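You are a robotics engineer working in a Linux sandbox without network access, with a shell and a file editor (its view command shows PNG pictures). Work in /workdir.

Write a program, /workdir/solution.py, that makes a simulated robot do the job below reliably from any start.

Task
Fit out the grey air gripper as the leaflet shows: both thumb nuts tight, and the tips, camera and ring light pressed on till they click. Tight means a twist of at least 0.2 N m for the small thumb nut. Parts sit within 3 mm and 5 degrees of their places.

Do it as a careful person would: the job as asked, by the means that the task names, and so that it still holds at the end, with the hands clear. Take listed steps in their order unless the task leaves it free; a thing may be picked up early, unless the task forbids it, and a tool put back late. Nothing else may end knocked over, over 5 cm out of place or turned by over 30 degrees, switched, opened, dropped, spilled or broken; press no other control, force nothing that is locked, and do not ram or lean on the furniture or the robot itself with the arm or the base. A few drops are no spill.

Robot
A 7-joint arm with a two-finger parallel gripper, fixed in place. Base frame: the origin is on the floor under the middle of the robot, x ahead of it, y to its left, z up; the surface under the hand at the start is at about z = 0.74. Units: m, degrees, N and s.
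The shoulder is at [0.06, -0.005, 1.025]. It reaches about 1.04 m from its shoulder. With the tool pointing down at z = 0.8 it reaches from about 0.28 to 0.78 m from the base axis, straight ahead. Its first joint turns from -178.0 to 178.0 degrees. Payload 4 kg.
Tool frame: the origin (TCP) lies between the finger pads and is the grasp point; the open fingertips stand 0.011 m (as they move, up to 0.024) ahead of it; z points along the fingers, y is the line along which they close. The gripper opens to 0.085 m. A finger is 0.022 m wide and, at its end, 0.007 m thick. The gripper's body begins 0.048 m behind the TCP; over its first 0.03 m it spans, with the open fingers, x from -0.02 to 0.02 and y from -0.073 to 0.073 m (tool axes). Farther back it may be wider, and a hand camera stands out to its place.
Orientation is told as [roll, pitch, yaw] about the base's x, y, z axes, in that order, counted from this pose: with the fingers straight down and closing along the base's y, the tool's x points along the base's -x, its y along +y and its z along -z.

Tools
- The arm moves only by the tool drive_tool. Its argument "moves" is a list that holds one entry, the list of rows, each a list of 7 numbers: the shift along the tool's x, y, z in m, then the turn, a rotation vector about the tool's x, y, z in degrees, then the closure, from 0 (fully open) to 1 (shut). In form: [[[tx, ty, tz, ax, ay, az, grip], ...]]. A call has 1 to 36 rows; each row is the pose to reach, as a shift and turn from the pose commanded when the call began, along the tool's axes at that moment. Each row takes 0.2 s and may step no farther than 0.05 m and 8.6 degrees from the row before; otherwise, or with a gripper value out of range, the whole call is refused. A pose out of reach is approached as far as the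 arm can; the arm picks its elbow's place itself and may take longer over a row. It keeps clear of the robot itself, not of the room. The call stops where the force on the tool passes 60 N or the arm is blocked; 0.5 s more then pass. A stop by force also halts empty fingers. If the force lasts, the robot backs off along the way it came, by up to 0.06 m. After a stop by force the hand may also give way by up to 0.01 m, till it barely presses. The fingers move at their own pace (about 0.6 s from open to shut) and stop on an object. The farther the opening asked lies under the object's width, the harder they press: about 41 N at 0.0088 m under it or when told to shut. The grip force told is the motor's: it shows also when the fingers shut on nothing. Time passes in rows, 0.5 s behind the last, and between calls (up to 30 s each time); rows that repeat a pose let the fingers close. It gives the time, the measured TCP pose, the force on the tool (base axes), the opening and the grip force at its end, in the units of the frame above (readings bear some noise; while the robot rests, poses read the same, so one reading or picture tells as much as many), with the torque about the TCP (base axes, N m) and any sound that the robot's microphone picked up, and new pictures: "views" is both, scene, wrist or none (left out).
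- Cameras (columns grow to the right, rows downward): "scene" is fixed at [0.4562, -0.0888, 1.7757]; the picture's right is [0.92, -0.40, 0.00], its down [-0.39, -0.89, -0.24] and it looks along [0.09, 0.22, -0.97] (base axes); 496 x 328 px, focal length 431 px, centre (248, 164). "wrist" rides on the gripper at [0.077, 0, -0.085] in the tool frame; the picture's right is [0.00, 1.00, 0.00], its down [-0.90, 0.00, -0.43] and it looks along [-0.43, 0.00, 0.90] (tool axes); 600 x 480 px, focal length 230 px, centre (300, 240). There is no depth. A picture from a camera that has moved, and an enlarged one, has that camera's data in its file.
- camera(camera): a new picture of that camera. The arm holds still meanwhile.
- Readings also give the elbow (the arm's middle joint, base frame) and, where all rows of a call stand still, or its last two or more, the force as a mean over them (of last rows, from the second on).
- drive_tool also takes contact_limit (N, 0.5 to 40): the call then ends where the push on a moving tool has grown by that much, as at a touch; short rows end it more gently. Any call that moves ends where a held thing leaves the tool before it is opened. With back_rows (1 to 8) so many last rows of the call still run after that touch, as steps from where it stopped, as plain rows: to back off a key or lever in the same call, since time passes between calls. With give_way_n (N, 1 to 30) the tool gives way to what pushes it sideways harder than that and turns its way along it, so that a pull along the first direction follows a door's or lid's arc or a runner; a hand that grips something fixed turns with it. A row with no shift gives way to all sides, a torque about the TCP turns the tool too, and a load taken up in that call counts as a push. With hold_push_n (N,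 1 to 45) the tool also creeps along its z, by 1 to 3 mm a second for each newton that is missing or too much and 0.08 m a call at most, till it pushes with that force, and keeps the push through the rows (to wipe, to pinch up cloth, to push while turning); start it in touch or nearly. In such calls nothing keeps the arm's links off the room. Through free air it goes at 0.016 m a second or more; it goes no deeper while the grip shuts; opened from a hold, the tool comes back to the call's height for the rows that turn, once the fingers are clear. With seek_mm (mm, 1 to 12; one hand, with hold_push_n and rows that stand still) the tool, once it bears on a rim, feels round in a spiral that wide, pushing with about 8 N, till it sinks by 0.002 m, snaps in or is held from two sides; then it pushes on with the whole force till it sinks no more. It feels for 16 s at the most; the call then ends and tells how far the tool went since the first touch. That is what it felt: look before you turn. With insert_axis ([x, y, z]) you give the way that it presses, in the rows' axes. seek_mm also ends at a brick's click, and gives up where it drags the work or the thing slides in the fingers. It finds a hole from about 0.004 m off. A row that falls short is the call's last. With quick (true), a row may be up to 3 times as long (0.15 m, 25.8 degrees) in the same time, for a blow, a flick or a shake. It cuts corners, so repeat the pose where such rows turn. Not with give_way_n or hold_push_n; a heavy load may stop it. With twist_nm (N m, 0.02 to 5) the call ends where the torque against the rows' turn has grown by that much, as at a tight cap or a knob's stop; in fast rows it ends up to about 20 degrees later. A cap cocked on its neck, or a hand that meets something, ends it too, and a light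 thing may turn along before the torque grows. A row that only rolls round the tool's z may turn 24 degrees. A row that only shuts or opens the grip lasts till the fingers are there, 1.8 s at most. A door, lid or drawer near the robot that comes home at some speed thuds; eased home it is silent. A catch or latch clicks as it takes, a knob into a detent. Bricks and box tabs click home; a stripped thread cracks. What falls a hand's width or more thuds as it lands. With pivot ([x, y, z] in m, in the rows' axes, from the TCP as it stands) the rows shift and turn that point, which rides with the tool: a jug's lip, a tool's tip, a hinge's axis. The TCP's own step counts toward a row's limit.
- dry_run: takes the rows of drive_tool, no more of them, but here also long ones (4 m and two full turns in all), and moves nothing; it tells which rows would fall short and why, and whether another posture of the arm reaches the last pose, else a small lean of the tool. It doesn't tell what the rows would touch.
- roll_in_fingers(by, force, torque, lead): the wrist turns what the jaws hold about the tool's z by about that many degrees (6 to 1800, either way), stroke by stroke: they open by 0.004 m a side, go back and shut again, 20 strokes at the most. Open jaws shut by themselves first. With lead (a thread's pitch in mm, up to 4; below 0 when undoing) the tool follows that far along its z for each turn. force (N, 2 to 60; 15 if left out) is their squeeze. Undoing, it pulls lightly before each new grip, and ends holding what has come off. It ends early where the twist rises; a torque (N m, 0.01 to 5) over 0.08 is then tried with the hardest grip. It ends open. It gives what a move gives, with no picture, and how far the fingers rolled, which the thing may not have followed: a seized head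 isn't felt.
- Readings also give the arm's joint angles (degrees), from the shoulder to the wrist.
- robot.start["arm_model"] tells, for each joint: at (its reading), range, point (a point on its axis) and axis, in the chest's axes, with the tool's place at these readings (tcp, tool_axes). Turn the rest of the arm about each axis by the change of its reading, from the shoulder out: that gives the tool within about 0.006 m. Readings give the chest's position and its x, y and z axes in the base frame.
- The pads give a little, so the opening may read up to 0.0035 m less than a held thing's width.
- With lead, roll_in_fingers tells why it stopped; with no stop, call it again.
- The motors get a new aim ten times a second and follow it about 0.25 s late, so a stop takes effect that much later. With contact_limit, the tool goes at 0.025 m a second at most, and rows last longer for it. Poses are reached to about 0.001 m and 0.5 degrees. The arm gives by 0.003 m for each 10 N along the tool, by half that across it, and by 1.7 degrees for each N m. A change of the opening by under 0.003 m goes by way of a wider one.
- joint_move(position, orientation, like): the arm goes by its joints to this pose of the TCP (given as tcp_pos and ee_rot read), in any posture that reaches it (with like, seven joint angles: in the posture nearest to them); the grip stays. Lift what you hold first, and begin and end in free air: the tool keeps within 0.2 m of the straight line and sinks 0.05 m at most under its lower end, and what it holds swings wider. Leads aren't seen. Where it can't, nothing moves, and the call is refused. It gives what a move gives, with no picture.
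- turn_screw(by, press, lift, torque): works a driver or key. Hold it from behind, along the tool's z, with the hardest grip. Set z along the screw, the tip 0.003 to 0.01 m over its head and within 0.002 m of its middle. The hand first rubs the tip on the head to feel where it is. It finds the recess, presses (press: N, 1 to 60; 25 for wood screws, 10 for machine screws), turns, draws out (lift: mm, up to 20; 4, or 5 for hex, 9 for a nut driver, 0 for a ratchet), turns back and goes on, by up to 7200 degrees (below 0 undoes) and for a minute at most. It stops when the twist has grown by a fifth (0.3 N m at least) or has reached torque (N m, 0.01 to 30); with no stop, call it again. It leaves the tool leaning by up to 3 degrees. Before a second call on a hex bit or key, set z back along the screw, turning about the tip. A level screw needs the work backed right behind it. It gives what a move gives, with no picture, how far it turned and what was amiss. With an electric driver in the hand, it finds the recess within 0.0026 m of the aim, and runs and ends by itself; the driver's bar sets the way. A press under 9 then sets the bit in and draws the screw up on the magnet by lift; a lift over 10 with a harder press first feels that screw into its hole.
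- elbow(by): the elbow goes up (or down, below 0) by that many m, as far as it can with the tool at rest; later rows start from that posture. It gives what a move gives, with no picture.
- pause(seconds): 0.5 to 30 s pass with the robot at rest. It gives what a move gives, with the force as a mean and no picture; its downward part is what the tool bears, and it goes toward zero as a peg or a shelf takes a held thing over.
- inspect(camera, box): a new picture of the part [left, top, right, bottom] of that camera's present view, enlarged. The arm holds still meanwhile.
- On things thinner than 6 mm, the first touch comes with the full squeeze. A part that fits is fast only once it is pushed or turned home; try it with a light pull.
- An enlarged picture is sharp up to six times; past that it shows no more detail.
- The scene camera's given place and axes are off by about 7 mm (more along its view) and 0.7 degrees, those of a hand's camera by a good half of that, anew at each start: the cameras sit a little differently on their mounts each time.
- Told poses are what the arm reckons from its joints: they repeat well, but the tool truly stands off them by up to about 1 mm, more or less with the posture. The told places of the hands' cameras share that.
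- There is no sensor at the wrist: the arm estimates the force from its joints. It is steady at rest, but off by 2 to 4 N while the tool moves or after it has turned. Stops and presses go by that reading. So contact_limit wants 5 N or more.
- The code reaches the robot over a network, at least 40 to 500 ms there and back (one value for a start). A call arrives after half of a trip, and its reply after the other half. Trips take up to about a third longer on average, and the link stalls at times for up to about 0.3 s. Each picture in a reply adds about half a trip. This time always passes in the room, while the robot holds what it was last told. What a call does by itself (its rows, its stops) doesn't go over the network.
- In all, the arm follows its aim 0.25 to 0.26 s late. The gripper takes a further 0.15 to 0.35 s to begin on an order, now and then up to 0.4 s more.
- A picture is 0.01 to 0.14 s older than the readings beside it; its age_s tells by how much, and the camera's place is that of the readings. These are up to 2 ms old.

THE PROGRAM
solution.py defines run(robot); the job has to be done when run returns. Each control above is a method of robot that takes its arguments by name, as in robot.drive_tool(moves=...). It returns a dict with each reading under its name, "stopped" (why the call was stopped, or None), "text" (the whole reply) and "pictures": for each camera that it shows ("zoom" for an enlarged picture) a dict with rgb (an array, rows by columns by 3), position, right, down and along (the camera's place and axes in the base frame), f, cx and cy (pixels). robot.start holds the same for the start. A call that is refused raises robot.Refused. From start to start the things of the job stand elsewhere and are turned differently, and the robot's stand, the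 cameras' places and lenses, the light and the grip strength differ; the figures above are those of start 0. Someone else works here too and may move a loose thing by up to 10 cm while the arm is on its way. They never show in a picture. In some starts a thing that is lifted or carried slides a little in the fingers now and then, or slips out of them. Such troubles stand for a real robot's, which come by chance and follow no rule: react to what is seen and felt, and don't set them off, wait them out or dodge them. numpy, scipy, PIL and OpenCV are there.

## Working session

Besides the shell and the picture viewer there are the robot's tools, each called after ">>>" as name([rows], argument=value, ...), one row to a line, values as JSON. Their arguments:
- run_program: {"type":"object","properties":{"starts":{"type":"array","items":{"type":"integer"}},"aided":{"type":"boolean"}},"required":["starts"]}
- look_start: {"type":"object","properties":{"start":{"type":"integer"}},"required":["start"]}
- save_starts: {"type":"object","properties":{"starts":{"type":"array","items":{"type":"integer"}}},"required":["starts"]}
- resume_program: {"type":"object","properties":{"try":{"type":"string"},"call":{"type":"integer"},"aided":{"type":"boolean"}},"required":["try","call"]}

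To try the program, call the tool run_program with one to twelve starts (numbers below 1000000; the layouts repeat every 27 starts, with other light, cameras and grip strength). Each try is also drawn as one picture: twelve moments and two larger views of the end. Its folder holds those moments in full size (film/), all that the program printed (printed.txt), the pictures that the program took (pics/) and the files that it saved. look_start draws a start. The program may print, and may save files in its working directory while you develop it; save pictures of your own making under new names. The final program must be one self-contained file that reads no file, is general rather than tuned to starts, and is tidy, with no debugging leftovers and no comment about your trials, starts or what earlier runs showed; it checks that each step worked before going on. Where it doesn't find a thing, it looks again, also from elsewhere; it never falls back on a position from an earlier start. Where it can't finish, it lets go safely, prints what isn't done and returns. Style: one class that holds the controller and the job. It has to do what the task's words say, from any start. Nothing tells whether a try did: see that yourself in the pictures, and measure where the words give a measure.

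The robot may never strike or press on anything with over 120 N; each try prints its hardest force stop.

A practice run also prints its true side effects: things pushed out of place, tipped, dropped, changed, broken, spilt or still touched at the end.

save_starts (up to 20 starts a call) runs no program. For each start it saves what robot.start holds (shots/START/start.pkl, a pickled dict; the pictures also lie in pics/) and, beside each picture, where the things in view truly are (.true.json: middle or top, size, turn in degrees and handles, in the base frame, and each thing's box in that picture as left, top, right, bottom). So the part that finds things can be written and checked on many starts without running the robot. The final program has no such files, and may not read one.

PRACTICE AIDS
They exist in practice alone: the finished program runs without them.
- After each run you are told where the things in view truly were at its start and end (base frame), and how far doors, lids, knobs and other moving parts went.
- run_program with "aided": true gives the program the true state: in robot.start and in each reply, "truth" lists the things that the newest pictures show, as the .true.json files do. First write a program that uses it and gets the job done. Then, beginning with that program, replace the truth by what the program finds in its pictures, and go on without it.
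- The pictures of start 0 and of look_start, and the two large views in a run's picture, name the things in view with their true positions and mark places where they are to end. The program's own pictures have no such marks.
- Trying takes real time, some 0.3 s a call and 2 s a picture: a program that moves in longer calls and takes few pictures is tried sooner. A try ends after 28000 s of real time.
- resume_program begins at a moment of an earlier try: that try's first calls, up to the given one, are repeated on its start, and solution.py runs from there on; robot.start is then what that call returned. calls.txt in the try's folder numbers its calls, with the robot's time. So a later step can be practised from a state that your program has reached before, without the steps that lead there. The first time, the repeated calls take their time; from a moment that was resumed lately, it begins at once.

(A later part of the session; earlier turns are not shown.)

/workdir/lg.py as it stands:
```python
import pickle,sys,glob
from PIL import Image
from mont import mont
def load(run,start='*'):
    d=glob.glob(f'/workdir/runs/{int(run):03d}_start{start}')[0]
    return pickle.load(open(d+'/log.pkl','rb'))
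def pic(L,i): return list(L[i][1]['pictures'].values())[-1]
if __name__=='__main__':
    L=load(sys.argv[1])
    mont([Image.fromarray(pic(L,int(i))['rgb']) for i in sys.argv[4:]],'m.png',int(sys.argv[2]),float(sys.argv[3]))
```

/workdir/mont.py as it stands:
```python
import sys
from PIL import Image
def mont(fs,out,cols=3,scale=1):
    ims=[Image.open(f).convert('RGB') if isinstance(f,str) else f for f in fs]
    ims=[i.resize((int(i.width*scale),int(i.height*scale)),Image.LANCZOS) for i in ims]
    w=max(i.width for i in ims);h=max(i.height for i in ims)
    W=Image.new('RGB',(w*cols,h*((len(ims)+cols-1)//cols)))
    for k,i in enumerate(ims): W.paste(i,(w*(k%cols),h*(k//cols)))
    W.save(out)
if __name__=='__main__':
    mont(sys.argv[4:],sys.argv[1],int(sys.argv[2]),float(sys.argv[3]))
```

```bash
cd /workdir && cat src/f_job.py; cat dev/devtail.py dev/lib.py
```

```text
# ---------------------------------------------------------------------------- the job

SURVEY_HEIGHT = TABLE + 330
STROKE = 112.0
NUT_TORQUE = 0.4
NUDGES = [(0, 0), (0, 0), (1.3, 0), (-1.3, 0), (0, 1.2), (0, -1.2), (2.6, 0), (-2.6, 0)]


def viewpoint(spot, height, roll):
    """A pose of the tool at that height from which its camera sees the spot, clear of the fingers."""
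    T = with_roll(level(*spot[:2], height) @ POINTING_DOWN, roll)
    return within_reach(T @ pose((0.2 * (height - HAND_EYE[2] - spot[2]) - HAND_EYE[0], 0, 0)))


class Fitter:
    """Controls the arm and fits out the gripper. A step that fails raises RuntimeError and is tried anew."""

    def __init__(self, robot):
        self.robot = robot
        self.read(robot.start)
        self.aim, self.opening = self.tool, FULL_OPENING
        self.mount = inverse(self.tool) @ told_camera(robot.start["pictures"]["wrist"])
        self.first_view = self.wrist_view(robot.start["pictures"]["wrist"])
        self.table = table_colour(self.first_view)
        self.body = self.leaflet = self.held = None
        self.loose, self.seats = [], leaflet_seats()

    # ------------------------------------------------------------------ moving

    def read(self, reply):
        self.reply = reply
        self.tool = pose(1000 * np.array(reply["tcp_pos"]),
                         Rotation.from_euler("xyz", reply["ee_rot"], degrees=True).as_rotvec(degrees=True)) @ POINTING_DOWN
        self.width, self.push = 1000 * reply["grip_width"], reply["force"][2]

    def drive(self, path, openings=None, touching=False, **options):
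        """Runs the poses as rows and tells whether they were cut short.

        Rows count from the commanded pose. In free air that is where the tool is; in touch it has to be reckoned.
        """
        rows = list(zip(path, openings or itertools.repeat(self.opening)))
        while rows:
            batch = list(itertools.takewhile(lambda row: turn_between(self.aim, row[0]) < 165, rows[:36]))
            rows, back = rows[len(batch):], inverse(self.aim)
            moves = [np.r_[(back @ T)[:3, 3] / 1000, turn_of(back @ T), 1 - opening / FULL_OPENING].tolist()
                     for T, opening in batch]
            self.read(self.robot.drive_tool(moves=[moves], **options))
            self.aim, self.opening = batch[-1]
            stopped = self.reply["stopped"]
            if not touching:
                self.aim = self.tool
            elif stopped:
                self.aim = raised(self.aim, self.tool[2, 3] - self.aim[2, 3])
            if self.held and not self.grips(self.held.width):
                kind, self.held = self.held.kind, None
                raise RuntimeError(f"the {kind.name} left the fingers")
            if stopped:
                return True
        return False

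    def follow(self, path, **options):
        """Runs a path through free air to its end."""
        if self.drive(path + path[-1:], **options):
            raise RuntimeError(f"the arm was stopped: {self.reply['stopped']}")
        if apart(self.tool, path[-1]) > 4 or turn_between(self.tool, path[-1]) > 3:
            raise RuntimeError("the arm fell short of a pose")

    def move(self, T, step=10.0, **options):
        self.follow(line(self.aim, T, step), **options)

    def set_fingers(self, opening):
        self.drive([self.aim], [opening], touching=True)

    def grips(self, width):
        return -4 < self.width - width < 2

    def riders(self):
        """What moves with the tool, as (shape, pose in the tool's frame)."""
        return hand(self.width) + ([(self.held.kind.bulk, self.held.pose)] if self.held else [])

    def travel(self, T):
        """Goes up, across and down to T, the slower the less room there is."""
        riders, obstacles = self.riders(), self.obstacles()
        height = crossing(self.aim, T, riders, obstacles)
        if height is None:
            raise RuntimeError("there is no free way")

        def leg(end):
            room = path_clearance(riders, climb(end, height, 15), obstacles, 12)
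            return climb(end, height, np.clip(3 * room, 10, 35)) if height > end[2, 3] + 1 else [end]

        up, down = leg(self.aim), leg(T)
        self.follow(up + up[-1:] * (len(up) > 1) + swing(up[-1], down[-1], 35 if self.held else 45))
        if apart(down[-1], T) > 1:
            self.follow(down[-2::-1] + [T])

    def unwind(self, T):
        """Goes to T by the joints, into the plain posture with the elbow up."""
        like = [bearing(arm_at(T)[1] - SHOULDER), 45, 0, 70, 0, 65, roll_of(T)]
        angles = Rotation.from_matrix((T @ POINTING_DOWN)[:3, :3]).as_euler("xyz", degrees=True)
        self.read(self.robot.joint_move(position=(T[:3, 3] / 1000).tolist(), orientation=angles.tolist(),
                                        like=np.array(like).tolist()))
        self.aim = self.tool

    # ------------------------------------------------------------------ looking

    def wrist_view(self, picture):
        return make_view(picture, self.tool @ self.mount, [(hand_shape(round(self.width), False), inverse(self.mount))])

    def look(self):
        return self.wrist_view(self.robot.camera(camera="wrist")["pictures"]["wrist"])

    def look_closely(self, things, margin=8.0):
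        """An enlarged picture of these (shape, pose)."""
        points = apply(inverse(self.tool @ self.mount), np.vstack([apply(T, thing.corners) for thing, T in things]))
        pixels, whole = project(self.first_view, points), np.array(self.first_view.rgb.shape[1::-1])
        needed = np.ptp(pixels, axis=0) + 2 * margin * self.first_view.f / points[:, 2].mean()
        size = np.round(whole * np.clip(np.ceil(120 * (needed / whole).max()), 20, 120) / 120)
        corner = np.round(np.clip((pixels.min(0) + pixels.max(0) - size) / 2, 0, whole - size))
        reply = self.robot.inspect(camera="wrist", box=np.r_[corner, corner + size].astype(int).tolist())
        return self.wrist_view(reply["pictures"]["zoom"])

    def fixed_things(self, but=None):
        things = [(BODY_BULK, self.body), (LEAFLET_BULK, self.leaflet)]
        things += [(seat.kind.bulk, seat.pose) for seat in self.seats if seat is not but]
        return [(thing, T) for thing, T in things if T is not None]

    def obstacles(self, but=None):
        return self.fixed_things(but) + [(part.kind.bulk, part.pose) for part in self.loose if part is not but]

    def find_body(self):
        """Finds the gripper's body and the leaflet roughly, from high up; gives the wide pictures."""
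        picture = self.robot.start["pictures"]["scene"]
        camera = told_camera(picture)
        views = [make_view(picture, camera, [(hand_shape(round(self.width)), inverse(camera) @ self.tool)]), self.first_view]
        look_for = functools.partial(find_large_thing, colour=is_grey, thing=BODY_BULK, surround=BODY_SURROUND, heights=(0, 52, 80), widest=170)
        spots = [look_for(views, around=(400, 0), radius=950, yaws=range(0, 360, 10))[:3, 3]]
        spots += [apply(level(*SHOULDER[:2], TABLE, yaw), (560, 0, 0)) for yaw in (0, 25, 50, 75, -25, -50, -75)]
        roll = 125 * np.sign(self.reply["joint angles"][-1] or 1)
        for spot in spots:
            self.unwind(viewpoint(spot, SURVEY_HEIGHT, roll))
            views.append(self.look())
            guess = look_for(views[-1:], around=spot, radius=330, yaws=range(0, 360, 6))
            guesses = [guess @ level(0, y, 0, yaw) for yaw in (0, 180) for y in (-20, -7, 7)]
            self.body, share = settle([self.look_closely([(BODY_BULK, guess)], 30)], BODY, guesses,
                                      (10, 10, 0, 0, 0, 5), (16, 12, 8, 5, 3, 3))
            log("body", self.body[:2, 3], bearing(self.body[:, 0]), share)  #DEV
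            if share > 0.4:
                self.leaflet, share = find_leaflet(views, self.body)
                log("leaflet", self.leaflet[:2, 3], bearing(self.leaflet[:, 0]), share)  #DEV
                return views[-1]
        raise RuntimeError("the gripper's body was not found")

    def survey(self):
        """Goes round the body to measure it and the camera's mount, and to find the parts."""
        wide, close = [self.find_body()], []
        side = np.sign(roll_of(self.tool))
        for roll, height in ((125, 210), (45, 300), (-45, 210), (-125, 300)):
            T = viewpoint(self.body[:3, 3], TABLE + height, side * roll)
            self.travel(within_reach(T @ pose((20, -50 * np.sign(side * roll), 0))))
            wide.append(self.look())
            close.append(self.look_closely([(BODY_BULK, self.body)], 15))
        mount, self.body, shares = calibrate(close, self.mount, self.body)
        log("calib", self.body[:2, 3], bearing(self.body[:, 0]), mount[:3, 3] - HAND_EYE, turn_of(inverse(NOMINAL_MOUNT) @ mount), shares)  #DEV
        if shares.min() < 0.5:
            raise RuntimeError("the gripper's body could not be measured")
        for view in wide:
            view.camera = view.camera @ inverse(self.mount) @ mount
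            view.screens = [(screen, inverse(mount)) for screen, _ in view.screens]
        self.mount, self.table = mount, np.median([table_colour(view) for view in wide], axis=0)
        self.leaflet, share = find_leaflet(wide, self.body)
        log("leaflet", self.leaflet[:2, 3], bearing(self.leaflet[:, 0]), share)  #DEV
        for view in wide:
            self.note_parts(view)
        for part in self.loose: log(" ", part.kind.name, part.pose[:3, 3], turn_of(part.pose), part.dev)  #DEV

    def note_parts(self, view):
        """Brings the list of loose parts up to date from a wide picture."""
        def clarity(part):
            return part.score - 0.0005 * apart(view.camera, part.pose)

        def gone(part):
            score, in_sight, _ = likeness(view, self.table, part.kind, part.pose, self.obstacles(part))
            return in_sight > 0.6 and score < 0.25 and apart(view.camera, part.pose) < 500

        self.loose = [part for part in self.loose if not gone(part)]
        for part in spot_parts(view, self.table, self.body, self.fixed_things()):
            part.score = clarity(part)
            twins = [old for old in self.loose if old.kind is part.kind and apart(old.pose, part.pose) < part.kind.bulk.radius]
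            if all(old.score < part.score + 0.1 for old in twins):
                self.loose = [old for old in self.loose if not any(old is twin for twin in twins)] + [part]

    def search(self, kind):
        """The loose parts of this kind; looks for them from more and more places if none is known."""
        near = np.r_[self.tool[:2, 3], TABLE]
        spots = [(0, -100, 120), (0, 60, 40), (0, 60, -40), (0, -100, -120), (-280, 0, -90), (-250, -250, -60),
                 (0, -300, 0), (250, -250, 60), (280, 0, 90)]
        for spot, roll in [(near, np.clip(roll_of(self.tool), -120, 120))] + [(apply(self.body, (x, y, 0)), roll) for x, y, roll in spots]:
            if not any(part.kind is kind for part in self.loose):
                self.travel(viewpoint(spot, TABLE + 280, roll))
                if self.opening < FULL_OPENING:
                    self.set_fingers(FULL_OPENING)
                self.note_parts(self.look())
        parts = [part for part in self.loose if part.kind is kind]
        if not parts:
            raise RuntimeError(f"no {kind.name} was found")
        return sorted(parts, key=lambda part: (part.score < 0.3, apart(part.pose, self.body)))

    def measure_part(self, part):
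        """Looks closely at a loose part from where the hand is; gives it anew, or None if it isn't there."""
        self.loose = [old for old in self.loose if old is not part]
        self.note_parts(self.look())
        part = min((new for new in self.loose if new.kind is part.kind and apart(new.pose, part.pose) < 25),
                   key=lambda new: apart(new.pose, part.pose), default=None)
        if part:
            view = self.look_closely([(part.kind.bulk, part.pose)])
            part.pose, share = refine([view], part.kind.shape, part.pose, (2, 2, 0, 0, 0, 4), (2.5, 1.5, 1, 0.7),
                                      self.obstacles(part))
            log("  part", part.pose[:3, 3], turn_of(part.pose), share, part.dev)  #DEV
        return part

    def measure_held(self, view):
        """Finds how the part sits in the fingers."""
        kind, expected = self.held.kind, self.tool @ self.held.pose
        pads = self.tool @ pose((0, 0, tip_ahead(self.width) - 6))
        fit = functools.partial(settle, [view], kind.shape, frame=pads)
        T, share = fit([expected], (1, 1, 0.4, 1.5, 2, 1), (2.5, 1.5, 1, 0.7, 0.5))
        log("  held", (inverse(self.tool) @ T)[:3, 3] - self.held.pose[:3, 3], turn_of(inverse(self.tool) @ T @ inverse(self.held.pose)), share)  #DEV
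        if share < 0.6:
            guesses = [raised(pads @ pose((x, 0, 0), (0, tilt, 0)) @ inverse(pads) @ expected, z)
                       for x in (-4, 0, 4) for z in (3, -2, -7) for tilt in (-15, 0, 15)]
            T, share = fit(guesses + [expected], (2, 1, 2, 1.5, 8, 1), (4, 3, 2, 1, 0.7, 0.5))
            log("  held again", (inverse(self.tool) @ T)[:3, 3] - self.held.pose[:3, 3], turn_of(inverse(self.tool) @ T @ inverse(self.held.pose)), share)  #DEV
        if share < 0.45:
            raise RuntimeError(f"the {kind.name} can't be made out in the fingers")
        self.held.pose = inverse(self.tool) @ T

    def measure_seat(self, view, seat):
        """Where the seat is as seen from here, by the edges of what it is on."""
        held = [(self.held.kind.bulk, self.tool @ self.held.pose)] if self.held else []
        if seat.host:
            thing, T, others = seat.host.kind.shape, seat.host.pose, self.obstacles(seat.host)
        else:
            thing, T, others = BODY, self.body, self.obstacles()[1:]
        seen, share = refine([view], thing, T, (0.7, 0.7, 0.2, 0, 0, 0.5), (2, 1.2, 0.8, 0.6), others + held,
                             pose((T @ seat.local)[:3, 3]))
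        log("  seat", (seen @ seat.local - T @ seat.local)[:3, 3], turn_of(seen @ inverse(T))[2], share)  #DEV
        return (seen if share > 0.5 else T) @ seat.local

    def check_seated(self, seat, expected):
        """Measures a part on its seat; gives how far it stands over the expected pose."""
        view = self.look_closely([(seat.kind.bulk, expected)])
        guesses = [raised(expected, by) for by in (0, 2.5, -2.5 if seat.kind is NUT else 5)]
        play = (0.3, 0.3, 3, 0, 0, 0) if seat.kind.spin == ANY_SPIN else (0.6, 0.6, 0.5, 0, 0, 1.5)
        T, share = settle([view], seat.kind.shape, guesses, play, (2, 1.2, 0.8, 0.6), self.obstacles(seat))
        log("  seated", (T - expected)[:3, 3], turn_of(T @ inverse(expected))[2], share)  #DEV
        if share < 0.5:
            seat.pose = None
            raise RuntimeError(f"the {seat.kind.name} is not on its seat")
        seat.pose = T
        return T[2, 3] - expected[2, 3]

    # ------------------------------------------------------------------ handling parts
< truncated lines 264-270 >
....kind is kind and seat.pose is None for spin in kind.spins]

    def choose(self, kind):
        """A part to take next and the plan for it: one of this kind, or else a neighbour that is in its way."""
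        parts = self.search(kind)
        for part in parts:
            plan = plan_transfer(part, self.free_places(kind), self.obstacles(part), self.tool)
            if plan:
                return part, plan
        for part in self.loose:
            if part.kind is not kind and apart(part.pose, parts[0].pose) < 90:
                plan = plan_transfer(part, [], self.obstacles(part), self.tool)
                if plan:
                    return part, plan
        self.loose = [part for part in self.loose if part.kind is not kind]
        raise RuntimeError(f"the hand can't get at the {kind.name}")

    def pick(self, kind):
        """Takes a part from the table; gives the places that its hold was chosen for."""
        for _ in range(6):
            planned, plan = self.choose(kind)
            log("pick", planned.kind.name, planned.pose[:3, 3], "cost", plan.cost, "w", plan.hold.width, "lean", angle_between(plan.tool[:3, 2], -UP), "roll", roll_of(plan.tool), "room", plan.room, plan.way_in, plan.way_out, "direct" if plan.places[0].seat else "REGRASP")  #DEV
            if self.opening > plan.opening:
                self.set_fingers(plan.opening)
            self.travel(plan.hover)
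            part = self.measure_part(planned)
            if not part:
                continue
            change = pose_change(part.kind, planned.pose, part.pose)
            T = change @ plan.tool
            if (apart(T, plan.tool) < min(plan.room, 3) and turn_between(T, plan.tool) < 4
                    and clearance(hand(plan.opening), T, self.obstacles(part)) > 0.6 * plan.room):
                break
        else:
            raise RuntimeError(f"the {kind.name} could not be pinned down")
        if self.opening != plan.opening:
            self.set_fingers(plan.opening)
        corner = pose(plan.way_in) @ T
        down = climb(corner, self.aim[2, 3], 8)[::-1]
        self.follow(line(self.aim, down[0], 8) + down[1:] + [corner], contact_limit=10)
        self.move(T, 3, contact_limit=10)
        in_hand = inverse(self.tool) @ T @ inverse(plan.hold.pose)
        self.set_fingers(0)
        log("  grip", self.width, (self.tool - T)[:3, 3], self.reply["force"])  #DEV
        self.loose = [other for other in self.loose if other is not part]
        if not self.grips(plan.hold.width):
            self.set_fingers(plan.opening)
            self.move(corner, 5)
            raise RuntimeError(f"the fingers missed the {part.kind.name}")
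        self.held = Record(kind=part.kind, width=plan.hold.width, pose=in_hand)
        corner = pose(plan.way_out) @ T
        self.follow(line(self.aim, raised(T, 2), 4) + line(raised(T, 2), corner, 5) + [corner]
                    + climb(corner, corner[2, 3] + 30, 10))
        return plan.places

    def hover_over(self, places):
        """Carries the held part over the best of the places and measures its hold; gives the plan and the picture."""
        kind = self.held.kind
        for _ in range(3):
            placing = plan_placing(kind, self.held.width, inverse(self.held.pose), places, self.obstacles(), self.tool)
            if not placing:
                break
            self.travel(placing.hover)
            view = self.look_closely([(kind.bulk, self.tool @ self.held.pose), (kind.bulk, raised(placing.place.pose, -8))], 14)
            self.measure_held(view)
            T = placing.place.pose @ inverse(self.held.pose)
            if apart(T, placing.tool) < 2.5 and turn_between(T, placing.tool) < 3:
                return placing, view
        raise RuntimeError(f"the {kind.name} sits badly in the fingers")

    def lower(self, T, entry):
        """Lowers the held part toward the tool's pose T till it bears; gives how far it stays over that."""
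        self.move(raised(T, entry + 3), 8, contact_limit=8)
        self.free_push = self.push
        self.drive(line(self.aim, raised(T, entry + 2), 2) + line(raised(T, entry + 2), raised(T, -5), 2),
                   touching=True, contact_limit=6)
        log("  lower", (self.tool - T)[:3, 3], self.reply["force"], self.reply["stopped"], self.clicked())  #DEV
        return self.tool[2, 3] - T[2, 3]

    def clicked(self):
        return any(line.startswith("heard") and ("snap" in line or "click" in line) for line in self.reply["text"].splitlines())

    def press(self):
        """Presses the held part down, harder and harder, till it clicks; tells whether it did."""
        for _ in range(12):
            if self.clicked() or self.push - self.free_push > 32:
                break
            self.drive(line(self.aim, raised(self.aim, -2.5), 1.3), touching=True)
            log("  press", self.tool[:3, 3], self.reply["force"], self.clicked())  #DEV
        clicked = self.clicked()
        if clicked:
            self.drive([raised(self.aim, min(self.tool[2, 3] - 5 - self.aim[2, 3], 0))], touching=True)
        return clicked

    def let_go(self, rise):
        """Takes the load off the held part, opens the fingers and lifts them clear."""
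        width, self.held = self.held.width, None
        self.drive(line(self.aim, raised(self.aim, self.tool[2, 3] - self.aim[2, 3]), 4), touching=True)
        self.set_fingers(width + FINGER_ROOM - 2)
        self.follow(climb(self.aim, self.aim[2, 3] + rise, 10))

    def put_down(self, places):
        """Stands the held part on the table."""
        kind = self.held.kind
        placing, _ = self.hover_over(places)
        self.lower(placing.place.pose @ inverse(self.held.pose), 3)
        self.loose.append(Record(kind=kind, pose=placing.place.pose, score=1.0))
        self.let_go(OVER_PARTS - lowest(hand(self.width), self.tool))

    def put_on(self, places):
        """Brings the held part home on one of the seats, and checks that it is there."""
        kind = self.held.kind
        for nudge in NUDGES:
            placing, view = self.hover_over(places)
            seat = placing.place.seat
            home = self.measure_seat(view, seat) @ placing.place.spin
            T = home @ inverse(self.held.pose)
            T = pose(nudge[0] * np.cross(UP, T[:3, 1]) + nudge[1] * T[:3, 1]) @ T
            gap = self.lower(T, kind.entry)
            if gap < (3 if kind is FINGER else kind.entry - 3):
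                break
            self.move(placing.hover, 6)
            if abs(gap - kind.entry) < 8:
                self.held.pose = inverse(self.tool) @ raised(self.tool @ self.held.pose, kind.entry - 0.5 - gap)
        else:
            raise RuntimeError(f"the {kind.name} does not go onto its seat")
        clicked = kind in (FINGER, NUT) or self.press()
        seat.pose = home
        self.let_go(kind.entry + HOVER + 12)
        seat.fast = self.check_seated(seat, home) < 1.5 and clicked and kind is not NUT

    def fit(self, kind):
        """Fits one more part of this kind, by way of a free spot on the table where it lies awkwardly."""
        for _ in range(5):
            places = self.pick(kind)
            if places[0].seat:
                return self.put_on(places)
            self.put_down(places)
        raise RuntimeError(f"no good hold on the {kind.name} was found")

    def tighten(self, seat):
        """Runs a nut down its stud with light strokes, which slip once it is home, and then tightens it."""
        width, outward = NUT.grips[0].width, raised(self.seat_pose(seat), 3.5 + tip_ahead(NUT.grips[0].width))
        turns = [level(0, 0, 0, yaw) @ POINTING_DOWN for yaw in (0, 180)]
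        turn = min(turns, key=lambda turn: abs(roll_of(outward @ turn)))
        home, tight, before = TABLE + NUT_SEAT, False, np.inf
        self.travel(raised(outward @ turn @ level(0, 0, 0, STROKE / 2), 28))
        self.set_fingers(width + 7)
        for _ in range(6):
            stud = self.measure_seat(self.look_closely([(NUT.bulk, seat.pose)], 30), seat)
            left = seat.pose[2, 3] - home + self.check_seated(seat, raised(stud, seat.pose[2, 3] - stud[2, 3]))
            log("  nut left", left, tight)  #DEV
            if tight and left < 1:
                seat.fast = True
                return
            middle = raised(stud, home + left + 5.5 + tip_ahead(width) - stud[2, 3]) @ turn
            self.move(raised(middle @ level(0, 0, 0, STROKE / 2), 3), 8, contact_limit=10)
            lead = THREAD_PITCH * STROKE / 360
            strokes = int(np.clip(left / lead + 2, 2, 15))
            sweep = np.linspace(STROKE / 2, -STROKE / 2, 6)
            for first in range(0, strokes, 3):
                path = []
                for stroke in range(first, min(first + 3, strokes)):
                    path += [middle @ level(0, 0, min(stroke * lead, left), angle) for angle in sweep]
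                    path += [middle @ level(0, 0, min((stroke + k / 5) * lead, left + 0.2), -angle) for k, angle in enumerate(sweep)]
                if self.drive(path, ([width + 7] * 6 + [width - 4.7] * 6) * 3, touching=True):
                    self.aim = self.tool
                    raise RuntimeError(f"the arm was stopped: {self.reply['stopped']}")
                log("  strokes", self.tool[:3, 3], self.reply["force"], self.width, self.reply["gripper_force"])  #DEV
            self.set_fingers(width + 7)
            seat.pose = raised(seat.pose, -min(strokes * lead, left))
            if strokes * lead > left:
                self.drive(line(self.aim, self.aim @ level(0, 0, 0, -STROKE), 10, 23))
                self.read(self.robot.roll_in_fingers(by=50, lead=THREAD_PITCH, torque=NUT_TORQUE))
                self.aim, self.opening = self.tool, self.width
                tight = "rose to the torque" in self.reply["text"]
                log("  roll", [l for l in self.reply["text"].splitlines() if l.startswith(("stop", "fing", "heard"))])  #DEV
            self.move(raised(self.aim, 28))

    def back_off(self):
        """After a setback: lifts the hand clear, and stands what it still holds on the table."""
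        if not self.held:
            self.set_fingers(min(self.width + 6, FULL_OPENING))
        self.aim = self.tool
        self.drive(climb(self.aim, TABLE + 250, 12))
        if self.held:
            part = Record(kind=self.held.kind, pose=pose(self.tool[:3, 3]))
            self.put_down(table_places(part, self.obstacles()))

    def persist(self, step, done, tries=6):
        """Repeats the step till it is done; gives up after so many setbacks."""
        troubled = False
        while not done():
            try:
                if troubled:
                    self.back_off()
                    troubled = False
                step()
            except (RuntimeError, self.robot.Refused) as setback:
                tries, troubled = tries - 1, True
                if not tries:
                    raise RuntimeError(setback) from setback
                print(f"Trying again: {setback}")

    def work(self):
        """Follows the leaflet, step by step."""
        try:
            self.persist(self.survey, lambda: self.loose, 3)
            if STOP_AFTER == "survey": return  #DEV
            for kind in KINDS:
                seats = [seat for seat in self.seats if seat.kind is kind]
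                self.persist(functools.partial(self.advance, seats), lambda: all(seat.fast for seat in seats))
        except RuntimeError as setback:
            print(f"Giving up: {setback}")
        self.drive(climb(self.aim, TABLE + 290, 25))
        undone = [seat.kind.name for seat in self.seats if not seat.fast]
        print("Not done: " + ", ".join(undone) if undone else "The air gripper is fitted out.")

    def advance(self, seats):
        """Does the next thing that these seats need."""
        for seat in seats:
            if seat.pose is not None and not seat.fast:
                if seat.kind is NUT:
                    return self.tighten(seat)
                seat.fast = True; print("NOT FAST", seat.kind.name); return  #DEV
        self.fit(seats[0].kind)


def run(robot):
    Fitter(robot).work()


# ---- dev only
import pickle, traceback, time as _time
np.set_printoptions(precision=2, suppress=True, linewidth=200)
_LOG = []
import builtins
_OUT = []
def print(*a):
    _OUT.append(' '.join(map(str, a)))
    if not _OUT[-1].startswith('[') or not QUIET: builtins.print(_OUT[-1][-600:])
def log(*a):
    t = next((r.get('time') for _, _, r in reversed(_LOG) if isinstance(r, dict) and 'time' in r), 0)
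    print(f"[{sum(isinstance(r, dict) for _, _, r in _LOG) - 1} {t:.0f}s]", *[f"{x:.2f}" if isinstance(x, (float, np.floating)) else x for x in a])
def _pack(r):
    r = dict(r)
    r['pictures'] = {k: {**p, 'rgb': cv2.imencode('.png', np.ascontiguousarray(p['rgb']))[1]} for k, p in (r.get('pictures') or {}).items()}
    return r
class _Proxy:
    def __init__(s, r):
        s.r = r; s.start = r.start; s.Refused = r.Refused; _LOG.append(('start', {}, _pack(r.start)))
    def __getattr__(s, n):
        def f(**k):
            try:
                r = getattr(s.r, n)(**k)
            except s.Refused as e:
                _LOG.append((n, k, str(e))); raise
            _LOG.append((n, k, _pack(r)))
            extra = [l[:140] for l in r['text'].split('\n') if l.startswith(('heard', 'out of', 'stopped', 'row')) and 'contact' not in l]
            if extra: log('   !', extra)
            return r
        return f
def run(robot):
    try:
        Fitter(_Proxy(robot)).work()
    except Exception:
        print(traceback.format_exc())
    pickle.dump(_LOG, open('log.pkl', 'wb'))
    open('out.txt', 'w').write('\n'.join(_OUT) + '\n')
import sys,pickle,json,time,glob; sys.path.insert(0,'/workdir')
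for f in sorted(glob.glob('/workdir/src/[a-z]_*.py')): exec(compile(open(f).read(),f,'exec'))
from mont import mont; from PIL import Image
from lg import load,pic
np.set_printoptions(precision=2,suppress=True,linewidth=170)
def toolof(r):
    T=np.eye(4);T[:3,:3]=Rotation.from_euler('xyz',r['ee_rot'],degrees=True).as_matrix();T=T@POINTING_DOWN;T[:3,3]=np.array(r['tcp_pos'])*1000;return T
def camof(s):
    C=np.eye(4);C[:3]=np.c_[s['right'],s['down'],s['along'],s['position']*1000];return C
def outline(v,thing,T,im=None,col=(255,0,255)):
    im=v.rgb.copy() if im is None else im
    for p in thing.solids:
        q=apply(T,p)
        if q[:,2].min()>3: cv2.polylines(im,[cv2.convexHull(project(v,q).round().astype(np.int32))],True,col,1)
    return im
def lastpose(L,i):
    while 'tcp_pos' not in L[i][1]: i-=1
    return L[i][1]
def log(*a): print(*[f"{x:.2f}" if isinstance(x,(float,np.floating)) else x for x in a])
STOP_AFTER=None
def loadlog(run,start='*'):
    L=pickle.load(open(glob.glob(f'/workdir/runs/{int(run):03d}_start{start}/log.pkl')[0],'rb'))
    for n,k,r in L:
        if isinstance(r,dict):
            for p in r['pictures'].values(): p['rgb']=cv2.imdecode(p['rgb'],1)
    return L
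```

```bash
cd /workdir && sed -n 262,272p src/f_job.py; cat dev/t_plan.py; cat runs/011_start1/out.txt; ls runs/011_start1 runs/011_start1/pics
```

```text
    # ------------------------------------------------------------------ handling parts

    def seat_pose(self, seat):
        return (seat.host.pose if seat.host else self.body) @ seat.local

    def free_places(self, kind):
        return [Record(seat=seat, spin=spin, pose=self.seat_pose(seat) @ spin)
                for seat in self.seats if seat.kind is kind and seat.pose is None for spin in kind.spins]

    def choose(self, kind):
from lib import *
LL=pickle.load(open('layouts.pkl','rb'))
K=dict(finger=FINGER,nut=NUT,tip=TIP,camera=CAMERA,light=RING)
def bodyof(i):
    B=LL[i][0]
    if i==17: return level(458,-459,740,-135)
    if i==4: return level(600,100,740,-90)
    return level(*(np.round(B[:2,3]/50)*50),740,-90)
if __name__=='__main__':
  for i in map(int,sys.argv[1:]):
    B=bodyof(i); parts=[Record(kind=K[n],pose=Q) for n,Q in LL[i][1]]
    fixed=[(BODY_BULK,B),(LEAFLET_BULK,B@level(0,280,0))]
    seats={'finger':[level(48,0,95),level(-48,0,95,180)],'thumb nut':[level(66,0,103+6),level(-66,0,103+6)],'rubber tip':[level(22,0,150),level(-22,0,150)],'camera':[level(0,-62,55)],'ring light':[level(0,-62,95)]}
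    now=B@level(0,0,250,-90)@POINTING_DOWN
    for kind in KINDS:
        for p in sorted([p for p in parts if p.kind is kind],key=lambda p:apart(p.pose,B)):
            parts=[q for q in parts if q is not p]
            obs=fixed+[(q.kind.bulk,q.pose) for q in parts]
            places=[Record(pose=B@s@sp,k=k) for k,s in enumerate(seats[kind.name]) for sp in kind.spins]
            t=time.time(); pl=plan_transfer(p,places,obs,now); t=time.time()-t
            k=0
            if pl:
                pl.width=pl.hold.width;pl.hold=pl.hold.pose;q=plan_placing(kind,pl.width,pl.hold,pl.places,obs,pl.tool); k=getattr(q.place,'k',0)
                print(i,kind.name,(inverse(B)@p.pose)[:2,3].round(),f'{t:.1f}s cost {pl.cost:.1f} w{pl.width} lean {angle_between(pl.tool[:3,2],-UP):.0f} roll {roll_of(pl.tool):.0f} room {pl.room:.1f} tip',apply(pl.hold,[0,0,tip_ahead(pl.width)]).round(1),pl.way_in.round(),pl.way_out.round(),'' if pl.places is places else 'REGRASP',f'side {np.degrees(pl.tool[2,1]):.0f} place {q.cost:.1f} roll {roll_of(q.tool):.0f}',flush=True)
            else: print(i,kind.name,(inverse(B)@p.pose)[:2,3].round(),f'{t:.1f}s NONE',flush=True)
            fixed.append((kind.bulk,B@seats[kind.name].pop(k)))
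[3 3s] body [602.54  99.  ] -90.55 0.79
[3 3s] leaflet [859.9   52.52] -74.60 0.65
[17 22s] calib [600.22  99.71] -90.32 [ 3.12 -2.21  3.94] [-0.05  0.21 -0.05] [0.73 0.83 0.78 0.74]
[17 22s] leaflet [857.28  53.69] -75.11 0.72
[17 22s]   rubber tip [493.03 130.77 740.  ] [ 0.    0.   -0.22] (np.float32(0.6), np.float64(1.0))
[17 22s]   thumb nut [519.81 206.76 740.  ] [ 0.    0.   -0.53] (np.float32(0.91), np.float64(1.0))
[17 22s]   thumb nut [768.7  323.77 740.  ] [0.   0.   0.33] (np.float32(0.66), np.float64(0.98))
[17 22s]   ring light [393.6 360.4 762. ] [-29.82  86.37  29.82] (np.float32(0.46), np.float64(0.83))
[17 22s]   finger [429.83  72.26 740.  ] [  0.     0.   167.63] (np.float32(0.75), np.float64(0.94))
[17 22s]   finger [432.43 318.16 740.  ] [  0.     0.   -54.24] (np.float32(0.6), np.float64(0.87))
[17 22s]   thumb nut [766.7  332.04 752.8 ] [ 69.4   69.21 -69.4 ] (np.float32(0.7), np.float64(0.75))
[17 22s]   rubber tip [455.75 -71.93 740.  ] [ 0.    0.   -0.27] (np.float32(0.6), np.float64(0.97))
[17 22s]   camera [583.96 473.76 740.  ] [ 0.    0.   23.61] (np.float32(0.78), np.float64(0.82))
[17 22s]   ring light [619.64  -5.55 740.  ] [0.   0.   1.25] (np.float32(0.79), np.float64(0.96))
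runs/011_start1:
calls.txt
film
film.png
log.pkl
out.txt
pics
printed.txt
solution.py

runs/011_start1/pics:
000_scene.json
000_scene.png
000_wrist.json
000_wrist.png
002_wrist.json
002_wrist.png
003_zoom.json
003_zoom.png
007_wrist.json
007_wrist.png
008_zoom.json
008_zoom.png
011_wrist.json
011_wrist.png
012_zoom.json
012_zoom.png
016_wrist.json
016_wrist.png
017_zoom.json
017_zoom.png
019_wrist.json
019_wrist.png
020_zoom.json
020_zoom.png
```

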